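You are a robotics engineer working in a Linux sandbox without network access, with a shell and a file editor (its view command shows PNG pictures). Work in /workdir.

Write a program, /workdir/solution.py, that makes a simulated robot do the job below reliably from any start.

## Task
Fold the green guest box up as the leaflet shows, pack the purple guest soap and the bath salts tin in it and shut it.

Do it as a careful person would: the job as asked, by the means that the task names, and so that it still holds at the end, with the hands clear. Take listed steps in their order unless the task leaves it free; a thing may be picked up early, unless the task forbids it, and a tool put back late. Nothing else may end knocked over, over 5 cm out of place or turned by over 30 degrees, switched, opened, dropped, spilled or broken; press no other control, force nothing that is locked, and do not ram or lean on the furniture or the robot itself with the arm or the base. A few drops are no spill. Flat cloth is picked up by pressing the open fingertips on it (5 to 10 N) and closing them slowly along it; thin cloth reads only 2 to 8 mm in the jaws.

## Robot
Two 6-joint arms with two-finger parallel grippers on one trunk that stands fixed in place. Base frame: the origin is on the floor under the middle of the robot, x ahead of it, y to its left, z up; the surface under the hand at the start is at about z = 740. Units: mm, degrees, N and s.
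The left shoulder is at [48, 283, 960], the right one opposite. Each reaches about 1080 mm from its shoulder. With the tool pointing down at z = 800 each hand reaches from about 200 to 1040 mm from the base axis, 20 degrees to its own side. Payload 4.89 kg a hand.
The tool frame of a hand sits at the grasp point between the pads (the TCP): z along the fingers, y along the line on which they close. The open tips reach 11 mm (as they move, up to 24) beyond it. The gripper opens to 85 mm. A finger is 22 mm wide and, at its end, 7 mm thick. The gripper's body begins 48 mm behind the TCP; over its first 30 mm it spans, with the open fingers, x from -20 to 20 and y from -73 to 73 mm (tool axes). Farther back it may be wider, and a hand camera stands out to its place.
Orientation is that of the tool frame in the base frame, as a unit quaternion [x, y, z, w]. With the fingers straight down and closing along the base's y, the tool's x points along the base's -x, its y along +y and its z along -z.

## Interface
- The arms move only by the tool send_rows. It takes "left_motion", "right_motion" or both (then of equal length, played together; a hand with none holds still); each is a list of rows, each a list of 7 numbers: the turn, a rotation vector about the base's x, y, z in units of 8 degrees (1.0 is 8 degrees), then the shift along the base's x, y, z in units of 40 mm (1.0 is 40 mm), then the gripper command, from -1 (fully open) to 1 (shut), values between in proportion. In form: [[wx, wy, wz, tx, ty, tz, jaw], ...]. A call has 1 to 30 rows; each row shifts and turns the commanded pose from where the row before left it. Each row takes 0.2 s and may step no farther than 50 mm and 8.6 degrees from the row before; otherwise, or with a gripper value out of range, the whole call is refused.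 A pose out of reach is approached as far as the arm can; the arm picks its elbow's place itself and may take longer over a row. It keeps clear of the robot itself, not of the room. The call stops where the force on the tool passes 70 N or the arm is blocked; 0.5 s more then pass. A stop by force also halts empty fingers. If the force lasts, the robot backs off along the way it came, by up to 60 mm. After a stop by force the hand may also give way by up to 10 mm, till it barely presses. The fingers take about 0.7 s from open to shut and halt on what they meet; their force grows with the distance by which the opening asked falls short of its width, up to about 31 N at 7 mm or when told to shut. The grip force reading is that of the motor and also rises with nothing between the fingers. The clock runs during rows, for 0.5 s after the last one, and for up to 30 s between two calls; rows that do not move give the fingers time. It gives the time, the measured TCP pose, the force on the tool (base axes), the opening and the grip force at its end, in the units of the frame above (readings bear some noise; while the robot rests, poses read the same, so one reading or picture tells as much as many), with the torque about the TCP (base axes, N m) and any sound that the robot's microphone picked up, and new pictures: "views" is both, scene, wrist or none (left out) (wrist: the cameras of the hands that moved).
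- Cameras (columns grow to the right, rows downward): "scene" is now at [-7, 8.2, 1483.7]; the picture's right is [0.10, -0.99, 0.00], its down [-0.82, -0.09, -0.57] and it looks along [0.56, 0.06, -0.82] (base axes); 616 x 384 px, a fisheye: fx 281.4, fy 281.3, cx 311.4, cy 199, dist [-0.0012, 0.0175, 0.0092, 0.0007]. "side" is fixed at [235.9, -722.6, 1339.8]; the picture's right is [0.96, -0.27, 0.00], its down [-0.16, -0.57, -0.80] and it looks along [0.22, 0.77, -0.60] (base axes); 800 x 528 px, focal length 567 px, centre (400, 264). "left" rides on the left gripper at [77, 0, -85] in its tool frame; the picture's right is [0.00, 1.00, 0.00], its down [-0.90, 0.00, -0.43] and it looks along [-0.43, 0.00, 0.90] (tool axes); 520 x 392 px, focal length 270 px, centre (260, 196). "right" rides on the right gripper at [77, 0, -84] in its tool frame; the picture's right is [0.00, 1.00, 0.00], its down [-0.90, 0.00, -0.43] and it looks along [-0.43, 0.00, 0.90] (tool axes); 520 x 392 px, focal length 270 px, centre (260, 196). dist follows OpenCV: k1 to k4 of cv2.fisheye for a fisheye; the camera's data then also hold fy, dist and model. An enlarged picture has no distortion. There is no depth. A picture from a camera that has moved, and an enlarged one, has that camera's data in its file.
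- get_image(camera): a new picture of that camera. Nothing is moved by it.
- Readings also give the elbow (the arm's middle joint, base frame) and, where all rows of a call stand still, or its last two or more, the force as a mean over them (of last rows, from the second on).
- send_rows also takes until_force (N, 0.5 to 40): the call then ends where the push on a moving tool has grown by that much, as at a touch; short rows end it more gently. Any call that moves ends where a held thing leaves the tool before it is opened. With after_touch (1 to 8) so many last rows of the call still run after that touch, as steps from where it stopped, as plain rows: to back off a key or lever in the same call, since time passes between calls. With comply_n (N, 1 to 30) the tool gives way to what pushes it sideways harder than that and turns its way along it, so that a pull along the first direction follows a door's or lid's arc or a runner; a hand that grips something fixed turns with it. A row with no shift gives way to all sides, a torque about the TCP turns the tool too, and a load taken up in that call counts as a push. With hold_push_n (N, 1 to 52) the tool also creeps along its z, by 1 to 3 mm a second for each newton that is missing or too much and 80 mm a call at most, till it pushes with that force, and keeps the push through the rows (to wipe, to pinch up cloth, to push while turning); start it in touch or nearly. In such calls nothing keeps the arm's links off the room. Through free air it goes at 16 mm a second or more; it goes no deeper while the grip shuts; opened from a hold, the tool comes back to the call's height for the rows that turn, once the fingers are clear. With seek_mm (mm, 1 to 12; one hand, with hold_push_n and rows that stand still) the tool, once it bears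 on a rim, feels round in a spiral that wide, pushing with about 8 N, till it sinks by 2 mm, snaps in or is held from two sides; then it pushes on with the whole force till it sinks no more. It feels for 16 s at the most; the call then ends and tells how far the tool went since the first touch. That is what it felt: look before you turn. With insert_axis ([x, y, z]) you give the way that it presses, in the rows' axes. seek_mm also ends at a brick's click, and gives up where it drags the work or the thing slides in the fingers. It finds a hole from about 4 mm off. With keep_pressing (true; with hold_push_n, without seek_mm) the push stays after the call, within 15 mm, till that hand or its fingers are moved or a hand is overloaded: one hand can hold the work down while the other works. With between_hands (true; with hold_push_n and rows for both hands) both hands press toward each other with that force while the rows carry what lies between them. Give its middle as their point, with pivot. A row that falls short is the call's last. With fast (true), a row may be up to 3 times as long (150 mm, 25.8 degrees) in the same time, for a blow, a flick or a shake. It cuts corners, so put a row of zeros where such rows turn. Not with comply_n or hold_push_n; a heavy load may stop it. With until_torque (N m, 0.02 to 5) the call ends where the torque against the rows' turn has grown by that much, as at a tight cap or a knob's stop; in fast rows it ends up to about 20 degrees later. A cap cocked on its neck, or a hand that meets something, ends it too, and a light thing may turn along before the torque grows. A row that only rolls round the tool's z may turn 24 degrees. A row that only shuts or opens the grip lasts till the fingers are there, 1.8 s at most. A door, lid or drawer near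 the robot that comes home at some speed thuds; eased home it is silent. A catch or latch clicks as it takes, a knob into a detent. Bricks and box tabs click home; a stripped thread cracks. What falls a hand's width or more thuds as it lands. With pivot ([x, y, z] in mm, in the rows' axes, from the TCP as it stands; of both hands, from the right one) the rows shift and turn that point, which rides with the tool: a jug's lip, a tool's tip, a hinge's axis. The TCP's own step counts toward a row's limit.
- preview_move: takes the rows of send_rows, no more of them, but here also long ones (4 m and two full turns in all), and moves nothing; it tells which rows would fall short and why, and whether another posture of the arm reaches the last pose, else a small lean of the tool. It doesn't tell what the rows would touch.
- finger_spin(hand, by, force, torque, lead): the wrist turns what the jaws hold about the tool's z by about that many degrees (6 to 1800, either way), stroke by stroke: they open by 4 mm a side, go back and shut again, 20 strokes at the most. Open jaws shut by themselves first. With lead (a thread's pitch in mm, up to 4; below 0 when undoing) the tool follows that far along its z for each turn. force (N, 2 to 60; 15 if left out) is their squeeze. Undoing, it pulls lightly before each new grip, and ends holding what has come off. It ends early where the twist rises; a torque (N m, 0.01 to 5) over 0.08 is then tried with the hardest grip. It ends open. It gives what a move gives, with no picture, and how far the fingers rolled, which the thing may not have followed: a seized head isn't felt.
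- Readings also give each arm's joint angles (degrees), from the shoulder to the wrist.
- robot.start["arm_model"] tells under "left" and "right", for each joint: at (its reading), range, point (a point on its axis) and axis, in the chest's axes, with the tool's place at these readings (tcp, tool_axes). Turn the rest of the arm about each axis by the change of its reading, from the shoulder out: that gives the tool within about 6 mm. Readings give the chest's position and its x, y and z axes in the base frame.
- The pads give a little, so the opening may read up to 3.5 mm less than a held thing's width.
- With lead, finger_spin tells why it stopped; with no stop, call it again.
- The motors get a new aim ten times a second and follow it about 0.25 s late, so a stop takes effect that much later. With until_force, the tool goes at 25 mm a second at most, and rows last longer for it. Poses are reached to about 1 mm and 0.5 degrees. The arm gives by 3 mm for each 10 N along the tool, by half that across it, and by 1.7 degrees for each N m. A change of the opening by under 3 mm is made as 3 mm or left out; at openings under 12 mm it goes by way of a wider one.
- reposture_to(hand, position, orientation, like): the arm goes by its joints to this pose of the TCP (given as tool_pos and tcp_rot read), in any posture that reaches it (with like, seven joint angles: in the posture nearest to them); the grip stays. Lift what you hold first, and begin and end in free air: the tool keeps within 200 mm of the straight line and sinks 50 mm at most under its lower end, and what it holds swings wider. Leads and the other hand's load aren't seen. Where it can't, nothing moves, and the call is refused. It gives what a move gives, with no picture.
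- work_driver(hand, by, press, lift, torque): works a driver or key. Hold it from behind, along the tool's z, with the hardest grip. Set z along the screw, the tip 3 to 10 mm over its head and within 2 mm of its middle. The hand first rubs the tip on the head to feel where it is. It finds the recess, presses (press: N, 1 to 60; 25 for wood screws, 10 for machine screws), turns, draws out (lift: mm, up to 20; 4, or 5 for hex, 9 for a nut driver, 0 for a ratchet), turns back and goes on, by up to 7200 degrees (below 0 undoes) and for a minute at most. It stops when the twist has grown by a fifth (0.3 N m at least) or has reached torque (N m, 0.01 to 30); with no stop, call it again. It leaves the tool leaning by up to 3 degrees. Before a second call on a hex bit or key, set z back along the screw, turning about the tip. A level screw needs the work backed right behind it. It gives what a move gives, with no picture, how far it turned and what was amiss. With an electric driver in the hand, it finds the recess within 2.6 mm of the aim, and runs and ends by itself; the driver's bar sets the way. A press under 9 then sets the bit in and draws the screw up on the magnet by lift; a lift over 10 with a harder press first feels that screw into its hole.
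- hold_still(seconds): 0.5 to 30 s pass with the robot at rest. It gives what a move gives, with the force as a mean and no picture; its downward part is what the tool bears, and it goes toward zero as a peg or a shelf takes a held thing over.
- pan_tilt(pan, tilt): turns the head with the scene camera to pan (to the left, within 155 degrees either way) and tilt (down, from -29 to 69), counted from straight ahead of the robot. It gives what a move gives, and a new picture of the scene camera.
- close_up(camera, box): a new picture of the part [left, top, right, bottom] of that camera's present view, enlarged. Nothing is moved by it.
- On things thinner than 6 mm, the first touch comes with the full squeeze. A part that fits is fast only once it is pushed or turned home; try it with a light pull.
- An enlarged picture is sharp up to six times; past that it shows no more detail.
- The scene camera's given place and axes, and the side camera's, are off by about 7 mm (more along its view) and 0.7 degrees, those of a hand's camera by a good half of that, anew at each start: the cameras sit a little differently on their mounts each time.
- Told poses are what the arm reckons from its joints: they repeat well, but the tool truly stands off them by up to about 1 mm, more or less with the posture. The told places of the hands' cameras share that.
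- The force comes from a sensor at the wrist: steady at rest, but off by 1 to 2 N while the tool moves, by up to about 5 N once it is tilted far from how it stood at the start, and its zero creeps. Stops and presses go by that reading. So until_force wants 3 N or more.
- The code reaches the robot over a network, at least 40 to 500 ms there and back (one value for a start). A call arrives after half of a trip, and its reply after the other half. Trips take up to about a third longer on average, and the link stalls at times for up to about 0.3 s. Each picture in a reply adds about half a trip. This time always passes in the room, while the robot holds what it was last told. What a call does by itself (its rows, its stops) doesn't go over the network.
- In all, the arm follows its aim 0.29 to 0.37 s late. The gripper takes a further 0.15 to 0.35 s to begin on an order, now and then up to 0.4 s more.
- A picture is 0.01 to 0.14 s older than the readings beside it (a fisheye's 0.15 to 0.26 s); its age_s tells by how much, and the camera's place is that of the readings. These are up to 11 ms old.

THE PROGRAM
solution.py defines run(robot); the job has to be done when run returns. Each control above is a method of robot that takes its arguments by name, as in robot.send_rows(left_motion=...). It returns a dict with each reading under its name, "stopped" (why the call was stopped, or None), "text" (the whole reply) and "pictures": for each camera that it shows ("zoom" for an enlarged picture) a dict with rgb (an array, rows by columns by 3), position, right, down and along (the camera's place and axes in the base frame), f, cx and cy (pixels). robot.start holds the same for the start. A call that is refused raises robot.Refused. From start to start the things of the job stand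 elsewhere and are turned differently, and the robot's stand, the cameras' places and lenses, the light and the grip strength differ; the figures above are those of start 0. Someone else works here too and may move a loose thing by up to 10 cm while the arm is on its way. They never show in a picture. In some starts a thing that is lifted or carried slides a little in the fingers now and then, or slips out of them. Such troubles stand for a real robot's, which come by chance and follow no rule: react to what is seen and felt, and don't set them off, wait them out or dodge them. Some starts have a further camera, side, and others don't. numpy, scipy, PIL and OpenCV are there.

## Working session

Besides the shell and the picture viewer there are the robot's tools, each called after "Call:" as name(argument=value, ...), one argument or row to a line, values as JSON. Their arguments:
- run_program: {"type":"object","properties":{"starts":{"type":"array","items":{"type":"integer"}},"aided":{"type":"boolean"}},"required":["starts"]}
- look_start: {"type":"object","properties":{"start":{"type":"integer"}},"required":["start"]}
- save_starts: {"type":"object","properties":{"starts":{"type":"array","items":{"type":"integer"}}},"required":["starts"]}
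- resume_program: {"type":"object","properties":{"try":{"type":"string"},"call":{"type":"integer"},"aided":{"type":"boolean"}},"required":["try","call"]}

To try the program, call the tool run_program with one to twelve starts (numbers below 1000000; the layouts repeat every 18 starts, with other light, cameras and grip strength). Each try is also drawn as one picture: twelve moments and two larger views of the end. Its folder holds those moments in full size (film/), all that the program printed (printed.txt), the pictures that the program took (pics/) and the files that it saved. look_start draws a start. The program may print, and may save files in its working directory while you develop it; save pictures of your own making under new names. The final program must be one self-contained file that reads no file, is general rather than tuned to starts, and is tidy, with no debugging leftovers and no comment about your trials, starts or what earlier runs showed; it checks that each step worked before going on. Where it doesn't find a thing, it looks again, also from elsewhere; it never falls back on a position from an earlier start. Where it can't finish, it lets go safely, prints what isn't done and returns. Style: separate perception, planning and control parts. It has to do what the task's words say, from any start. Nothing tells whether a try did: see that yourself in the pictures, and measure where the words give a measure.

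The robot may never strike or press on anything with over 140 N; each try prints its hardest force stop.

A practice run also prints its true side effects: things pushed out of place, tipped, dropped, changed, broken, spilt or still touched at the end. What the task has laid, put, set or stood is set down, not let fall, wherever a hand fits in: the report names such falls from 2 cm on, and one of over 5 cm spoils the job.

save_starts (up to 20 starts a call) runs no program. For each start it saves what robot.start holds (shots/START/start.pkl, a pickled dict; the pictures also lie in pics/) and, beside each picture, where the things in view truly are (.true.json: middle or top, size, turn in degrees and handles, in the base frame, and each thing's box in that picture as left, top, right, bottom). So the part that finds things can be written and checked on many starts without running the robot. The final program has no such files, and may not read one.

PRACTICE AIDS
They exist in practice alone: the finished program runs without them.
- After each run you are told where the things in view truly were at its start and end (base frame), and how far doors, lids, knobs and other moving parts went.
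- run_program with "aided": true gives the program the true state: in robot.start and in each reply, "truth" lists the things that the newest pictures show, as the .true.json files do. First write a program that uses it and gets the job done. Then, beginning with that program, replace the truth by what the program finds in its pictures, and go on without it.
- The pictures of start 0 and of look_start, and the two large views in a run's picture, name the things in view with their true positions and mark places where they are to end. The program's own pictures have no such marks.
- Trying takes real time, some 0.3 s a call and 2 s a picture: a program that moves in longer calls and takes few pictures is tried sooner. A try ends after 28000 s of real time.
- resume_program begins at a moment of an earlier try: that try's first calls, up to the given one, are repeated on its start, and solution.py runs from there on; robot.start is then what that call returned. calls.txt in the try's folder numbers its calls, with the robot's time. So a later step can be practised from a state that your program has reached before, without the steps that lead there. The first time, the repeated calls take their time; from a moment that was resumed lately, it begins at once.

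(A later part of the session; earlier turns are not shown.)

```bash
cd /workdir; cat src/3_perception.py
```

```text
# ======================================================================================
# Perception
# ======================================================================================

class View:
    """A picture with its camera. mount is the camera's true shift and tilt, in its own axes."""

    def __init__(self, picture, mount=None):
        self.picture = picture
        self.rgb = np.asarray(picture['rgb'], np.float32)
        self.set_mount(np.zeros(6) if mount is None else mount)
        r, g, b = cv2.split(cv2.GaussianBlur(self.rgb, (0, 0), .7))
        green = (g - r > .08 * (g + r) + 3) & (g > b)
        ground = (r - g > .02 * r) & (r - b > .14 * r) & (r > 55)
        self.kind = green.astype(np.float32) - ground

    def set_mount(self, mount):
        told = np.column_stack([self.picture[key] for key in ('right', 'down', 'along')])
        self.position = self.picture['position'] + told @ mount[:3]
        self.axes = told @ Rotation.from_rotvec(np.radians(mount[3:])).as_matrix()

    def project(self, points):
        """Array indices (column, row) of points of the base frame."""
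        camera = self.picture
        x, y, z = np.moveaxis((points - self.position) @ self.axes, -1, 0)
        if camera.get('model') == 'fisheye':
            r = np.hypot(x, y) + 1e-9
            angle = np.arctan2(r, z)
            scale = angle / r * (1 + sum(k * angle ** (2 * i + 2) for i, k in enumerate(camera['dist'])))
        else:
            scale = 1 / np.maximum(z, 5)
        return np.stack([camera['cx'] - .5 + camera['f'] * x * scale,
                         camera['cy'] - .5 + camera.get('fy', camera['f']) * y * scale], -1)

    def pixel_size(self, points):
        return np.linalg.norm(points - self.position, axis=-1) / self.picture['f']

    def from_above(self, layer, centre, radius, step, z=0):
        """A layer laid out on a level plane: rows run along x, columns along y."""
        ticks = np.arange(-radius, radius + step / 2, step)
        x, y = np.meshgrid(centre[0] + ticks, centre[1] + ticks, indexing='ij')
        points = np.stack([x, y, np.full_like(x, TABLE + z)], -1)
        return sample(layer, self.project(points)), points


def sample(layer, pixels):
    pixels = np.asarray(pixels, np.float32)
    return cv2.remap(layer, pixels[..., 0], pixels[..., 1], cv2.INTER_LINEAR)


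def fill(size, polygons):
    mask = np.zeros(size, np.float32)
    for polygon in polygons:
        cv2.fillPoly(mask, [np.round(np.clip(polygon, -2e4, 2e4) * 16).astype(np.int32)], 1, shift=4)
    return mask


def largest_blob(mask):
    labels, count = ndimage.label(mask)
    return labels == 1 + np.argmax(np.bincount(labels.ravel())[1:]) if count else mask.astype(bool)


def rough_frame(view, box, radius, turns, step=4):
    """Slides and turns the box's shadow over the picture; None if it fits nowhere."""
    half = 320
    kind, points = view.from_above(view.kind, box.frame.origin, radius + half, step)
    size = (2 * half // step + 1,) * 2
    best, place = .45, None
    for yaw in box.frame.place[2] + np.asarray(turns):
        frame = Frame(*box.frame.place[:2], yaw)
        rays = [frame.to_base(p) - view.position for p in box_shape(box.angles).values()]
        cast = [view.position + r * (TABLE - view.position[2]) / r[:, 2:] for r in rays]
        mask = fill(size, [(c - frame.origin + half)[:, 1::-1] / step for c in cast])
        scores = cv2.matchTemplate(kind, 2 * mask - cv2.dilate(mask, np.ones((13, 13))), cv2.TM_CCORR)
        row, column = np.unravel_index(scores.argmax(), scores.shape)
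        if scores.max() / mask.sum() > best:
            best = scores.max() / mask.sum()
            place = (*points[row + half // step, column + half // step, :2], yaw)
    return place and Frame(*place)


class EdgeMatches:
    """The box's edges that a camera should see, each point with the picture's edge found within reach."""
    NAMES, POINTS, OUTWARD = edge_points()
    SPAN = np.arange(-24, 24.1, .5)

    def __init__(self, view, frame, angles, reach, ignored=()):
        self.view, self.names, self.points = view, self.NAMES, self.POINTS
        moves, eye = panel_moves(angles), frame.from_base(view.position)
        middle = self.placed(moves, self.POINTS)
        facing = ((self.placed(moves, self.POINTS + Z) - middle) * (eye - middle)).sum(1)
        self.points = self.POINTS + np.sign(facing)[:, None] * CARD / 2 * Z
        outward = self.placed(moves, self.POINTS + self.OUTWARD) - middle
        across = unit(np.cross(middle - eye, self.placed(moves, self.POINTS + np.cross(self.OUTWARD, Z)) - middle))
        across *= np.sign((across * outward).sum(1))[:, None]

        distances, sizes = np.linalg.norm(middle - eye, axis=1), view.pixel_size(frame.to_base(middle))
        own, beyond, far = (card_depths(moves, eye, middle + k * sizes[:, None] * across) - distances
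                            for k in (-3, 2.5, 6))
        inside = middle - 2 * outward
        seen = card_depths(moves, eye, inside) > np.linalg.norm(inside - eye, axis=1) - .3
        seen &= np.isfinite(own) & (beyond > 8) & ~np.isin(self.NAMES, hanging_on(ignored))
        bare = np.isinf(beyond)

        corners = frame.to_base(self.placed(moves, self.points))
        pixels = view.project(corners)
        normals = unit(view.project(corners + frame.rot.apply(across)) - pixels)
        lines = pixels[:, None] + self.SPAN[:, None] * normals[:, None]
        kind = sample(view.kind, lines)
        offsets, found = self.search(sample(view.rgb, lines), kind, bare, reach / sizes)

        self.expected = self.NAMES[seen & (kind[:, 42] != 0) & (kind[:, 54] != 0)]
        self.against = np.count_nonzero(seen & bare & np.isinf(far) & ((kind[:, 42] < -.6) | (kind[:, 55] > .6)))
        keep = seen & found
        self.names, self.points, self.normals = self.NAMES[keep], self.points[keep], normals[keep]
        self.sizes, self.weights = sizes[keep], np.where(bare, 1, .5)[keep]
        self.found = (pixels + offsets[:, None] * normals)[keep]

    def placed(self, moves, points):
        result = np.empty_like(points)
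        for name, (R, shift) in moves.items():
            result[self.names == name] = points[self.names == name] @ R.T + shift
        return result

    def search(self, colours, kind, bare, reach):
        """Along each line, the nearest step from green to table or, if not bare, to another shade of green."""
        slopes = ndimage.gaussian_filter1d(colours, 1.6, axis=1, order=1)
        strength = np.where(bare[:, None], slopes[..., 0] - slopes[..., 1], np.linalg.norm(slopes, axis=2) - 2)
        deep, inside, close, outside, far = (np.roll(kind, shift, axis=1) for shift in (10, 6, -4, -7, -10))
        steps = np.where(bare[:, None], (inside > .6) & (np.minimum(close, outside) < -.6),
                         (np.maximum(inside, deep) > .6) & (np.maximum(np.abs(outside), far) > .6))
        steps &= (strength > 1) & (strength >= ndimage.maximum_filter1d(strength, 5, axis=1))
        steps &= np.abs(self.SPAN) <= np.minimum(reach, 18)[:, None] + 1
        index = np.where(steps, np.abs(self.SPAN), 99).argmin(1).clip(1, len(self.SPAN) - 2)
        before, peak, after = (strength[np.arange(len(index)), index + k] for k in (-1, 0, 1))
        return self.SPAN[index] + .25 * (before - after) / np.minimum(before - 2 * peak + after, -1e-6), steps.any(1)

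    def misses(self, frame, moves):
        pixels = self.view.project(frame.to_base(self.placed(moves, self.points)))
        return ((pixels - self.found) * self.normals).sum(1) * self.sizes


class Sighting(NamedTuple):
    """The box as fitted to pictures; settled tells that the edges alone fix its place."""
    frame: Frame
    angles: dict
    mount: np.ndarray
    settled: bool


LOOSE, HELD = vec(12, 12, 5), vec(1.5, 1.5, .7)


def fit_box(views, start, angles, leeway=LOOSE, ignored=(), calibrate=False):
    """Fits the box's place and folded creases, or the camera's mount too; None if the edges disagree."""
    count = 3 + len(angles)
    centre = np.r_[start.place, list(angles.values()), [0] * 6 * calibrate]
    spread = np.r_[leeway, [3] * len(angles), ([3.5] * 3 + [.35] * 3) * calibrate]

    def unpack(values):
        for view in views * calibrate:
            view.set_mount(values[count:])
        return Frame(*values[:3]), dict(zip(angles, values[3:count]))

    def residuals(values):
        frame, folds = unpack(values)
        moves = panel_moves(folds)
        misses = np.concatenate([m.misses(frame, moves) * m.weights for m in matches]) / (reach / 3)
        return np.r_[np.sign(misses) * np.sqrt(np.log1p(misses ** 2)) * reach / 3, (values - centre) / spread]

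    values = centre
    for reach in (14, 8, 4, 2.5) if leeway is LOOSE else (6, 4, 2.5):
        matches = [EdgeMatches(view, *unpack(values), reach, ignored) for view in views]
        result = optimize.least_squares(residuals, values, x_scale=spread, ftol=1e-4)
        values = result.x
    frame, folds = unpack(values)
    for match in matches:
        close = np.abs(match.misses(frame, panel_moves(folds))) < np.maximum(1.3, 1.5 * match.sizes)
        if close.sum() < max(20, .4 * len(match.expected), 5 * match.against):
            return None
    doubt = np.linalg.pinv(result.jac.T @ result.jac)[:3, :3] * np.outer(*[vec(1, 1, np.radians(100))] * 2)
    return Sighting(frame, folds, values[count:], np.linalg.eigvalsh(doubt)[-1] < .8)


def locate_box(view, box, held):
    """The box in one picture of a hand's camera, or None. One that is not held may have been moved."""
    seen = held and fit_box([view], box.frame, box.angles, HELD, box.unsure)
    if seen:
        return seen
    seen = fit_box([view], box.frame, box.angles, LOOSE, box.unsure)
    if not seen:
        rough = rough_frame(view, box, 132, range(-32, 33, 4))
        seen = rough and fit_box([view], rough, box.angles, LOOSE, box.unsure)
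    return seen if seen and seen.settled else None


def crease_angles(view, box, ranges):
    """Of the angles in ranges, those at which most edges of their panels show; None if few ever do."""
    panels, reach = hanging_on(ranges), 2 * len(ranges)
    best, found = -np.inf, None
    for values in product(*ranges.values()):
        angles = {**box.angles, **dict(zip(ranges, values))}
        match = EdgeMatches(view, box.frame, angles, reach)
        close = np.exp(-(match.misses(box.frame, panel_moves(angles)) / (.75 * reach)) ** 2)
        score = 1.5 * close[np.isin(match.names, panels)].sum() - .5 * np.isin(match.expected, panels).sum()
        if score > 4 and score - match.against > best:
            best, found = score - match.against, angles
    seen = found and fit_box([view], box.frame, found, HELD)
    return found and {name: (seen.angles if seen else found)[name] for name in ranges}


def find_tray(view):
    rgb, points = view.from_above(view.rgb, (450, 100), 440, 4, 6)
    r, g, b = cv2.split(rgb)
    red = (r > 1.55 * g) & (r > 50) & (g < 1.45 * b + 10) & (points[..., 0] > 170) & (points[..., 0] < 720)
    blob = largest_blob(ndimage.binary_opening(red, np.ones((2, 2))))
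    if blob.sum() < 300:
        return None
    (x, y), size, yaw = cv2.minAreaRect(points[blob][:, :2].astype(np.float32))
    return Obstacle(Frame(x, y, yaw), vec(*size) / 2 + 2, 30, 0)


def find_leaflet(view, blank):
    """Finds the leaflet's foot as the long line beyond the blank where wood turns to white."""
    step = 4
    rgb, points = view.from_above(view.rgb, (600, blank.origin[1]), 440, step)
    r, g, b = cv2.split(rgb)
    yellow = (r - b) / (r + g + b + 30)
    usable = ((r >= g - 2) & (r < 1.5 * g) & (r > 70)).astype(np.float32)
    fall = np.clip(np.roll(yellow, 2, 0) - np.roll(yellow, -2, 0), -.05, .08)
    fall *= np.roll(usable, 2, 0) * np.roll(usable, -2, 0)
    fall[(points[..., 0] < blank.origin[0] + 90) | (points[..., 0] > 800)] = 0
    middle = (len(fall) - 1) / 2
    best, foot = .012, None
    for yaw in range(-30, 31):
        warp = cv2.getRotationMatrix2D((middle, middle), -yaw, 1)
        scores = cv2.blur(cv2.warpAffine(fall, warp, fall.shape), (420 // step, 3))
        row, column = np.unravel_index(scores.argmax(), scores.shape)
        if scores.max() > best:
            column, row = cv2.invertAffineTransform(warp) @ (column, row, 1)
            best, foot = scores.max(), Frame(*points[0, 0, :2] + step * vec(row, column), yaw)
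    return foot and Obstacle(Frame(*foot.to_base(93 * U)[:2], foot.place[2]), vec(97, 220), 270, .6)


def outline_fit(layer, allowed, outline, normals):
    """Where an outline is brighter inside than outside all round: its score and a mask of the spot."""
    def shifted(by):
        return cv2.warpAffine(layer, np.float32([[1, 0, -by[1]], [0, 1, -by[0]]]), layer.shape)
    contrast = np.array([shifted(p - 2 * n) - shifted(p + 1.5 * n) for p, n in zip(outline, normals)])
    whole = np.where(allowed, np.percentile(contrast, 20, axis=0), 0)
    if whole.max() < 12:
        return 0, None
    scores = np.where(whole > .5 * whole.max(), contrast.mean(0), 0)
    return scores.max(), largest_blob(scores > .9 * scores.max())


def find_soap(view, centre, floor, radius):
    """Finds the purple band, then the pale label round it."""
    rgb, points = view.from_above(view.rgb, centre, radius + 40, 1, floor + SOAP.height)
    r, g, b = cv2.split(cv2.GaussianBlur(rgb, (0, 0), .8))
    purple = ndimage.binary_opening((b - g > .13 * b + 5) & (r - g > 6), np.ones((3, 3)))
    spots = points[purple & largest_blob(ndimage.binary_dilation(purple, iterations=19))][:, :2]
    if len(spots) < 130:
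        return None
    along = np.linalg.svd(spots - spots.mean(0), full_matrices=False)[2][0]
    rgb, points = view.from_above(view.rgb, spots.mean(0), 70, 1, floor + SOAP.height)
    blue = cv2.GaussianBlur(rgb[..., 2], (0, 0), .8)
    allowed = np.linalg.norm(points[..., :2] - spots.mean(0), axis=-1) < 26
    corners = vec((1, -1, 0), (1, 1, 0), (-1, 1, 0), (-1, -1, 0)) * (SOAP.length / 2, SOAP.width / 2, 0)
    best, place = 0, None
    for yaw in np.degrees(np.arctan2(along[1], along[0])) + np.arange(-9, 9.1, 1.5):
        score, spot = outline_fit(blue, allowed, *rim_points(turn(Z, yaw).apply(corners), 8))
        if score > best:
            best, place = score, Frame(*points[spot].mean(0)[:2], yaw)
    return place


def find_tin(view, centre, floor, radius):
    """Finds the cream disc within its dark rim."""
    rgb, points = view.from_above(view.rgb, centre, radius + 30, 1, floor + TIN.height)
    r, g, b = cv2.split(cv2.GaussianBlur(rgb, (0, 0), .8))
    cream = ((r > g - 8) & (g > .7 * r) & (g > b + 5) & (g > 70)).astype(np.float32)
    allowed = (cv2.blur(cream, (29, 29)) > .7) & (cv2.erode(r, np.ones((45, 45))) > 0)
    allowed &= np.linalg.norm(points[..., :2] - centre[:2], axis=-1) < radius
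    around = np.arange(0, 360, 15)
    normals = np.column_stack([cosd(around), sind(around)])
    score, spot = outline_fit(np.minimum(r, g), allowed, (TIN.width / 2 - 1.3) * normals, normals)
    return Frame(*points[spot].mean(0)[:2], 0) if score else None


def find_item(view, item, centre, floor, radius=170):
    """Place and turn of the soap or the tin near centre, if it lies at height floor; else None."""
    return (find_soap if item is SOAP else find_tin)(view, centre, floor, radius)
```

```bash
cd /workdir; cat src/4_planning.py
```

```text
# ======================================================================================
# Planning: paths in the box's frame, and where on the table the box has to lie for them
# ======================================================================================

OWN_SIDE = {'left': V, 'right': -V}
SHOULDER = {'left': vec(60, 420, 960), 'right': vec(60, -420, 960)}
CLEAR = 100


def other(hand):
    return HANDS[1 - HANDS.index(hand)]


def pointing(camera, lean=0, toward=V):
    """Fingers down, the hand's camera on the side camera, the hand leaning toward a side."""
    upright = Rotation.from_matrix(np.column_stack([camera, np.cross(-Z, camera), -Z]))
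    return turn(np.cross(Z, toward), lean) * upright


def tips_at(point, R, opening=0):
    return Pose(np.asarray(point, float) - R.apply(Z) * finger_reach(opening), R, opening)


def parked(hand):
    """A pose of the base frame, out of the other hand's way and of the head camera's view."""
    return tips_at((430, 340 if hand == 'left' else -540, TABLE + 250), pointing(-U))


def overviews(hand):
    """Poses from which a hand's camera sees the whole box, from two sides."""
    side = OWN_SIDE[hand]
    return [tips_at(vec(10, -45, 200) - 50 * side, pointing(-U)),
            tips_at(vec(10, -45, 170) + 90 * side, pointing(-U)),
            tips_at(vec(0, -40, 190) + 20 * side, pointing(side))]


def dragging(hand):
    """The wide open fingers set upright on the middle of the base."""
    return tips_at((0, 0, CARD), pointing(OWN_SIDE[hand]), 76)


def sliding(start, goal):
    """Frames on the way to goal.

    The box turns with the fingers only while it slides, so it is rubbed to and fro, at the end of
    the way that is nearer to the robot.
    """
    (x, y, _), (_, way, angle) = goal.place, goal.place - start.place
    strokes = 2 * int(np.ceil(max(0, 9 * abs(angle) - abs(way) - 15) / 80))
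    shares = 1 + abs(way) + 40 * np.arange(strokes + 1)
    turns = start.place[2] + 1.15 * angle * shares / shares[-1]
    return ([Frame(min(x, start.place[0]), y - stroke % 2 * 40, yaw) for stroke, yaw in enumerate(turns)]
            + [Frame(x, y, turns[-1])])


def pressing(hand, u, v, lean=30, opening=32):
    """The slightly open fingers set on flat card by their lower edges."""
    R = pointing(OWN_SIDE[hand], lean, OWN_SIDE[hand])
    return tips_at(vec(u, v, CARD) - 11 * R.apply(U), R, opening)


class EdgeFold:
    """Folds a flat panel by its free edge, with the narrow faces of two slightly open fingers.

    One finger lifts the edge by friction as the hand rolls; the other, still at the table, then
    gets under it. The crease springs back by about half, so the panel is folded on to `over`.
    """
    OPENING = 24
    CORNERS = vec(*[(x, y, 0) for x in (-11, 11) for y in (-17.2, 17.2)])

    def __init__(self, hand, hinge, out, length, camera, side, over, rest, least, dwell=1):
        self.hand, self.hinge, self.out, self.length = hand, vec(*hinge, 0), out, length
        self.camera, self.side = camera, side
        self.over, self.rest, self.least, self.dwell = over, rest, least, dwell

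    def pose(self, x, z, roll=12, yaw=-5):
        """The fingers' nearest corner x from the crease, their lowest z over the table."""
        R = (turn(np.cross(self.side, self.out), yaw) * turn(np.cross(self.out, Z), 1)
             * pointing(self.camera, roll, self.side))
        corners = R.apply(self.CORNERS)
        point = self.hinge + (x - (corners @ self.out).min()) * self.out + (z - corners[:, 2].min()) * Z
        return tips_at(point, R, self.OPENING)

    def beside(self, gap, z):
        return self.pose(self.length + gap, z, -1, 4)

    def lowest(self, pose):
        return (pose.tips + pose.R.apply(self.CORNERS))[:, 2].min()

    def arc(self, angle, squeeze=0, overlap=12):
        along, normal = vec(cosd(angle), sind(angle)), vec(sind(angle), -cosd(angle))
        if angle < 90:
            return self.pose(self.length * along[0] + .75 * normal[0] - squeeze,
                             max(1, self.length * along[1] + .75 - overlap))
        return self.pose(*(vec(0, .75) + (self.length - overlap) * along + .75 * normal))

    def handover(self, skim):
        steps = [(1.8, skim, 1, 4), (1.9, .6, 4, 4), (2, .8, 8, 4), (2.2, 1, 12, 4), (2.6, 1, 12, 0), (3.2, 1, 12, -5)]
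        return [self.pose(self.length - x, *rest) for x, *rest in steps] + self.sweep(0, 35)

    def behind(self, angle):
        return self.arc(min(angle, 80) - 8).moved(8 * self.out)

    def sweep(self, start, end=180):
        """The part of the fold between two angles."""
        steps = [(angle, 3, 6.5) for angle in (11, 16, 21, 27, 33)] + [(42, 2.5, 7), (52, 1.5, 9), (62, .5, 11)]
        steps += [(angle,) for angle in np.linspace(72, self.over, int(np.ceil((self.over - 72) / 15)) + 1)]
        return [self.arc(*step) for step in steps + [(self.over,)] * self.dwell if start < step[0] <= end]

    def retreat(self):
        back = self.rest - 8
        path = [self.arc(angle) for angle in np.arange(self.over - 20, back, -20)] + [self.arc(back)]
        away = path[-1].moved(8 * self.out)
        return path + [away, away.moved(20 * Z), self.beside(6, CLEAR)]

    def key_poses(self):
        return [self.beside(6, 0), self.pose(self.length, 1), self.arc(33), self.arc(64)]


FOLDS = {
    'near side': EdgeFold('right', (-81, 26), -U, 54.4, -U, V, over=146, rest=74, least=62, dwell=5),
    'far side': EdgeFold('right', (81, -30), U, 54.4, -U, -V, over=146, rest=74, least=62, dwell=5),
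    'inner wall': EdgeFold('left', (0, 120.7), V, 52.1, V, -U, over=72, rest=27, least=18),
    # The wings have to rest past upright, or they land on the sides' top edges.
    'near wing': EdgeFold('right', (-77.4, -190), -U, 47.3, -U, V, over=180, rest=96, least=89, dwell=12),
    'far wing': EdgeFold('right', (77.4, -190), U, 47.3, -U, -V, over=180, rest=96, least=89, dwell=12),
    # The flap is left springy: it presses on the front wall, and that keeps the lid shut.
    'flap': EdgeFold('right', (0, -233), -V, 47, -V, U, over=100, rest=51, least=40, dwell=5),
}
EARS = {'near back ear': (-1, -1), 'far back ear': (1, -1), 'near front ear': (-1, 1), 'far front ear': (1, 1)}


def ear_path(name):
    """One finger backs the side while the other sweeps the ear round and closes on it.

    The ears have to rest about square, or their lower corners jam on the front or the back wall.
    """
    su, sv = EARS[name]
    over = (156,) + (162 if sv > 0 else 170,) * 9
    inward, ahead, hinge = -su * U, sv * V, vec(81 * su, 59.6 * sv, 23)

    def at(angle):
        along = inward * sind(angle) + ahead * cosd(angle)
        normal = ahead * sind(angle) - inward * cosd(angle)
        contact = 40 * along + .75 * normal + 11 * ahead - 12 * inward * np.clip((105 - angle) / 30, 0, 1)
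        opening = contact @ inward + np.interp(angle, [105, 135], [30, .75])
        opening = max(16, opening) if angle < 150 else opening
        return tips_at(hinge + contact - inward * opening / 2, pointing(ahead), opening)

    sweep = [at(angle) for angle in (*range(0, 136, 15), 148, *over, 135, 105, 105)]
    return [sweep[0].moved(-20 * inward)] + sweep + [sweep[-1].moved(20 * Z), sweep[-1].at_height(CLEAR)]


def front_axes(angle):
    """Along a panel of the front that stands at angle, and off its outer face."""
    return cosd(angle) * V + sind(angle) * Z, sind(angle) * V - cosd(angle) * Z


def on_inner_wall(wall, inner, depth):
    """The point of the inner wall at depth from its crease; inner counts from the front wall."""
    top = wall + np.interp(inner, [25, 50, 140, 180], [0, 12, 14, 45])
    return (vec(0, 62, CARD / 2) + 54 * front_axes(wall)[0] + 4.7 * front_axes(top)[0]
            + depth * front_axes(wall + inner)[0])


def forking(wall, inner, overlap, opening, gap=CARD / 2):
    """The inner wall's edge overlap deep between the fingers, the outer one gap from it."""
    angle = max(wall + inner, 55)
    along, normal = front_axes(angle)
    tips = on_inner_wall(wall, inner, 52) - overlap * along + (gap - opening / 2) * normal
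    return tips_at(tips, pointing(-U, 90 - angle), opening)


def front_raise(wall, inner):
    """Takes the inner wall loosely between the fingers and raises the front wall by it, to break its crease."""
    steep = max(inner, 55 - wall)
    path = [forking(wall, inner, -12, 36, 12), forking(wall, inner, 12, 36, 10)]
    path += [forking(wall, angle, 19, 36) for angle in np.linspace(inner, steep, 4)]
    path += [forking(wall, steep, 27, opening) for opening in (24, 12, 6, 6)]
    path += [forking(angle, np.interp(angle, [wall, 88], [steep, 17]), 28, 6)
             for angle in (*np.arange(wall + 8, 86, 8), *[88] * 14, 76, 64, 52)]
    return path + [forking(42, 28, overlap, 36, 12) for overlap in (26, 26, 26, -24)]


def rolling(wall, inner, depth, lean=0, opening=0, slack=0):
    """One finger on the inner wall's outer face, depth from its crease; opening None backs the wall."""
    normal, backing = front_axes(wall + inner)[1], front_axes(wall)[1]
    up, across = front_axes(90 - lean)
    if wall + inner < 90:
        tip = on_inner_wall(wall, inner, 52) + .75 * normal + 12 * across - (52 - depth) * up
    else:
        bulges = [-y * across + s * up for y, s in ((0, 0), (5.2, 0), (12, 6))]
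        tip = on_inner_wall(wall, inner, depth) + .75 * normal - min(bulges, key=lambda q: q @ normal)
    if opening is None:
        opening = max(0, (.75 + slack - (tip - 62 * V - CARD / 2 * Z) @ backing) / (across @ backing))
    return tips_at(tip + across * opening / 2, pointing(-U, lean), opening)


def front_roll(wall, inner):
    """From beside the sprung-back wall: raises it against the ears and rolls the inner wall over them."""
    steps = ((25, 32, 32), (35, 38, 31), (44, 44, 30), (53, 51, 30, 0, 12), (61, 57, 30, 2, 22), (69, 62, 31, 6, 32),
             (77, 67, 33, 10, 40), (84, 72, 35, 16, None, 10), (87, 82, 36, 21, None, 4), (89, 94, 36, 24, None, 2),
             (89, 106, 36, 24, None, 1), (90, 118, 36, 21, None), (90, 132, 36, 16, None), (90, 146, 36, 11, None),
             (90, 158, 36, 6, None), (90, 168, 36, 2, None))
    if inner < 65:
        return ([rolling(wall - 8, min(inner, 25), 32).moved(8 * V)]
                + [rolling(*step) for step in steps if step[0] > wall - 8])
    # An inner wall that leans in already is taken between the fingers together with the front wall.
    around = rolling(wall, inner - 12, 36, 45, None, 10)
    return ([around.backed(40), around]
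            + [rolling(angle, inner, 36, lean, None, 3) for angle, lean in np.linspace((wall, 45), (89, 24), 6)]
            + [rolling(*step) for step in steps if step[1] > max(inner, 90)])


def front_seat(tilt, palm, opening):
    """The rolled wall between the fingers, the hand tilted along it, the palm's edge at height palm."""
    point = (-36 * sind(tilt), 63.2 - np.clip(opening, 6, 8.8) / 2, palm - 72 * cosd(tilt) + 20 * sind(tilt))
    return tips_at(point, pointing(-U, tilt, U), opening)


def drawing(sides, above):
    """Two fingers on the back ears' top edges; closing them draws the sides upright."""
    u = 81 + 46.3 * cosd(sides) - 51.5 * sind(sides)
    z = .75 + 46.3 * sind(sides) + 51.5 * cosd(sides)
    return tips_at((0, -59, z + above), pointing(-V, 8, -V), min(85, 2 * (u - 3.5)))


class LidPath:
    """Paths of the right hand that shut the lid. Angles: back wall, lid on it, flap on the lid."""
    TRACK = -50
    PUSHES = ((26, 0, 14, 54), (34, 0, 15, 54), (42, 0, 17, 52), (52, 0, 20, 49), (62, 0, 23, 46), (72, 0, 26, 44),
              (82, 0, 29, 42), (88, 5, 32, 42), (91, 12, 33, 42), (91, 20, 34, 42), (91, 28, 34, 40), (91, 36, 34, 37),
              (91, 43, 34, 33))

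    @staticmethod
    def along(angle):
        return vec(0, -cosd(angle), sind(angle))

    @staticmethod
    def face(angle):
        return vec(0, -sind(angle), -cosd(angle))

    def ridge(self, wall, lid):
        """The flap's crease."""
        return vec(self.TRACK, -62, .75) + WALL * self.along(wall) + LID * self.along(wall + lid)

    def rear_tip_at(self, point, lean, opening):
        return tips_at(point + opening / 2 * vec(0, cosd(lean), sind(lean)), pointing(-U, lean, -V), opening)

    def pinching(self, wall, lid, flap, opening):
        angle = wall + lid + flap
        return tips_at(self.ridge(wall, lid) + 22 * self.along(angle), pointing(-U, 90 - angle, -V), opening)

    def pushing(self, wall, lid, behind, lean, opening=85):
        """The rear finger on the lid, behind the ridge; the flap stays between the fingers."""
        angle = wall + lid
        return self.rear_tip_at(self.ridge(wall, lid) - behind * self.along(angle) + .75 * self.face(angle),
                                lean, opening)

    def tucking(self, wall, slope, flap, below=29, opening=57):
        """The rear finger on the lid, the front one on the flap, below the ridge."""
        angle = 180 - slope
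        ridge = self.ridge(wall, angle - wall)
        front = ridge + below * self.along(angle + flap) + .75 * self.face(angle + flap)
        lean = slope - np.degrees(np.arcsin(((ridge - front) @ self.face(angle) + .75) / opening))
        return self.rear_tip_at(front - opening * vec(0, cosd(lean), sind(lean)), lean, opening)

    def swing(self, wall, lid, flap):
        """Raises lid and back wall as one by the flap, which breaks the wall's crease alone, and lets go."""
        pinch = self.pinching(wall, lid, flap, 36)
        path = [pinch.backed(35), pinch] + [pinch.opened(0)] * 5
        path += [self.pinching(angle, 0, flap - angle / 4, 0)
                 for angle in (*np.arange(wall + .7 * lid + 5, 81, 6), 83, *range(77, 31, -6))]
        free = self.pinching(32, 0, flap - 7, 40)
        return path + [free] * 3 + [free.backed(35), free.backed(70)]

    def wings_in(self, wall, lid):
        """Gets the rear finger behind the lid, and pushes the wall upright and the wings into the box."""
        totals = [step[0] + step[1] for step in self.PUSHES]
        behind, lean = (np.interp(wall + lid, totals, column) for column in np.transpose(self.PUSHES)[2:])
        entry = self.pushing(wall, lid, behind, lean).moved(24 * self.face(wall + lid))
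        return [entry.backed(70), entry] + [self.pushing(*step) for step, total in zip(self.PUSHES, totals)
                                            if total > min(wall + lid - 4, totals[-2])]

    def flap_in(self):
        """Pushing the flap tips the back wall a little, until the wings catch on the ears."""
        return [self.pushing(91, 43, 34, 32, opening) for opening in (74, 64)] + [self.tucking(*step) for step in (
            (90, 45, 46), (89, 44, 60), (87, 42, 74), (86, 40, 85), (85.5, 37, 95), (85.5, 33, 102),
            (85.5, 29, 105), (85.5, 25, 105, 28), (85.5, 21, 105, 26), (85.5, 17, 102, 22))]

    def down(self):
        return ([self.pushing(86, 78, 52, -2, 68), self.pushing(86, 79, 52, 0, 78)]
                + [self.pushing(wall, lid, 51, 0) for wall, lid in ((86, 80), (86, 80), (88, 82), (89, 86), (90, 89), (90, 91.5))])

    def key_poses(self):
        return [self.pinching(0, 0, 50, 36), self.pinching(40, 0, 40, 0), self.pushing(18, 0, 14, 54),
                self.pushing(*self.PUSHES[4])]


LID_PATH = LidPath()


class Hold(NamedTuple):
    """Which hand keeps the box in place during a step, where, and how deep it is sent into the card."""
    hand: str
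    pose: Pose
    depth: float = 10


LEFT_ON_BASE = Hold('left', pressing('left', -15, 39))
RIGHT_ON_BASE = Hold('right', pressing('right', 0, -12, opening=24))
LEFT_ON_LID = Hold('left', pressing('left', 0, -133, lean=25))
HOLDS = {
    'near side': Hold('left', pressing('left', 52, 39)), 'far side': LEFT_ON_BASE,
    'near back ear': LEFT_ON_BASE, 'far back ear': LEFT_ON_BASE,
    'near front ear': RIGHT_ON_BASE, 'far front ear': RIGHT_ON_BASE, 'inner wall': RIGHT_ON_BASE,
    'near wing': Hold('left', pressing('left', 52, -136, lean=30)), 'far wing': LEFT_ON_LID, 'flap': LEFT_ON_LID,
    'back wall': Hold('left', pressing('left', 15, -8, lean=18, opening=24)),
    'lid': Hold('left', tips_at((48, 65, 53.7), pointing(V, 30, V), 32), 8),
}
BERTHS = {SOAP: vec(-30, -3, CARD), TIN: vec(39, -3, CARD)}
CARRY = 72
LOOKOUT = vec(-30, -3, CARD)


def gripping(item, foot, yaw, spread):
    """The fingers on either side of an item that stands at foot, its length turned by yaw from u."""
    R = turn(Z, (yaw + 90) % 180 - 90) * pointing(-U)
    return tips_at(foot + (item.height - 11) * Z, R, item.width).opened(item.width + spread)


def key_poses(step):
    """The outermost poses of the hand that works in a step."""
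    if step in EARS:
        return ear_path(step)[:10:3]
    if step in ('back wall', 'lid'):
        return LID_PATH.key_poses()
    return FOLDS[step].key_poses() + (front_raise(0, 27)[:2] if step == 'inner wall' else [])


def hand_corners(pose):
    tips = [(x, y * (pose.w / 2 + 12), finger_reach(pose.w)) for x in (-11, 11) for y in (-1, 1)]
    body = [(x, y, -48) for x in (-20, 20) for y in (-66, 66)]
    return pose.p + pose.R.apply(tips + body + [(95, 0, -75)])


def elbow_room(hand, wrists, fingers):
    """How far the wrist could go in or out before the elbow is folded shut or stretched."""
    sign = 1 if hand == 'right' else -1
    arm = wrists - SHOULDER[hand]
    reach = np.maximum(np.hypot(arm[..., 0], arm[..., 1]), 135)
    heading = np.arctan2(arm[..., 1], arm[..., 0]) - sign * np.arcsin(134 / reach)
    outward = fingers[..., 0] * np.cos(heading) + fingers[..., 1] * np.sin(heading)
    link = 100 * unit(np.stack([-fingers[..., 2], outward], -1))
    span = np.hypot(np.maximum(np.sqrt(reach ** 2 - 134 ** 2) - link[..., 0], 0), arm[..., 2] - link[..., 1])
    return np.minimum(span - 153, 800 - span)


class Placer:
    """Finds places for the box where the hands reach and nothing else on the table is touched."""

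    def __init__(self, obstacles, blank):
        self.obstacles = obstacles
        self.home = blank.place
        self.near_limit = blank.to_base(np.vstack(list(box_shape({}).values())))[:, 0].min() - 4

    def rooms(self, places, angles, steps):
        """Room to spare at each place (x, y, turn): for the box alone, then up to each of the steps."""
        rotations = Rotation.from_rotvec(np.radians(places[:, 2:]) * Z).as_matrix()
        origins = np.column_stack([places[:, :2], np.full(len(places), TABLE)])[:, None]

        def turned(points):
            return np.einsum('nij,mj->nmi', rotations, np.asarray(points))

        def gaps(points):
            return [obstacle.gap(origins + turned(np.vstack(points))) for obstacle in self.obstacles]

        def from_edge(points):
            return (origins + turned(points))[..., 0] - self.near_limit

        shape = box_shape(angles)
        rooms = [[from_edge(shape['base'])] + gaps([*shape.values(), *(rim_points(o, 45)[0] for o in shape.values())])]
        for step in steps:
            hold, poses = HOLDS[step], key_poses(step)
            rooms.append(gaps([hand_corners(pose) for pose in poses]))
            for hand, its in ((hold.hand, [hold.pose]), (other(hold.hand), poses)):
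                rooms[-1].append(elbow_room(hand, origins + turned([pose.backed(242).p for pose in its]),
                                            turned([pose.R.apply(Z) for pose in its])))
            if step in FOLDS:
                rooms[-1].append(from_edge([poses[0].tips]) + 20)
        return np.minimum.accumulate([np.hstack(room).min(1) for room in rooms])

    def better_place(self, box, steps, enough):
        """A place nearby with room for the first step and as many more as may be; None if the box may stay."""
        here = box.frame.place
        now = self.rooms(here[None], box.angles, steps[:1])[1, 0] if -18 < here[2] < 32 else -100
        if now > enough:
            return None
        grid = np.meshgrid(self.home[0] + np.arange(-60, 101, 6), self.home[1] + np.arange(-120, 161, 20),
                           np.arange(-12, 28, 3))
        places = np.stack(grid, -1).reshape(-1, 3)
        rooms = np.minimum(self.rooms(places, box.angles, steps)[1:],
                           self.rooms((places + here) / 2, box.angles, []) + 15)
        way = np.linalg.norm((places - here) * (1, 1, 2), axis=1)
        best = np.argmax(2 * np.minimum(rooms[0], 20) + np.clip(rooms, 0, 20).sum(0) / 4 - .08 * way)
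        return Frame(*places[best]) if rooms[0, best] > now + 4 else None
```

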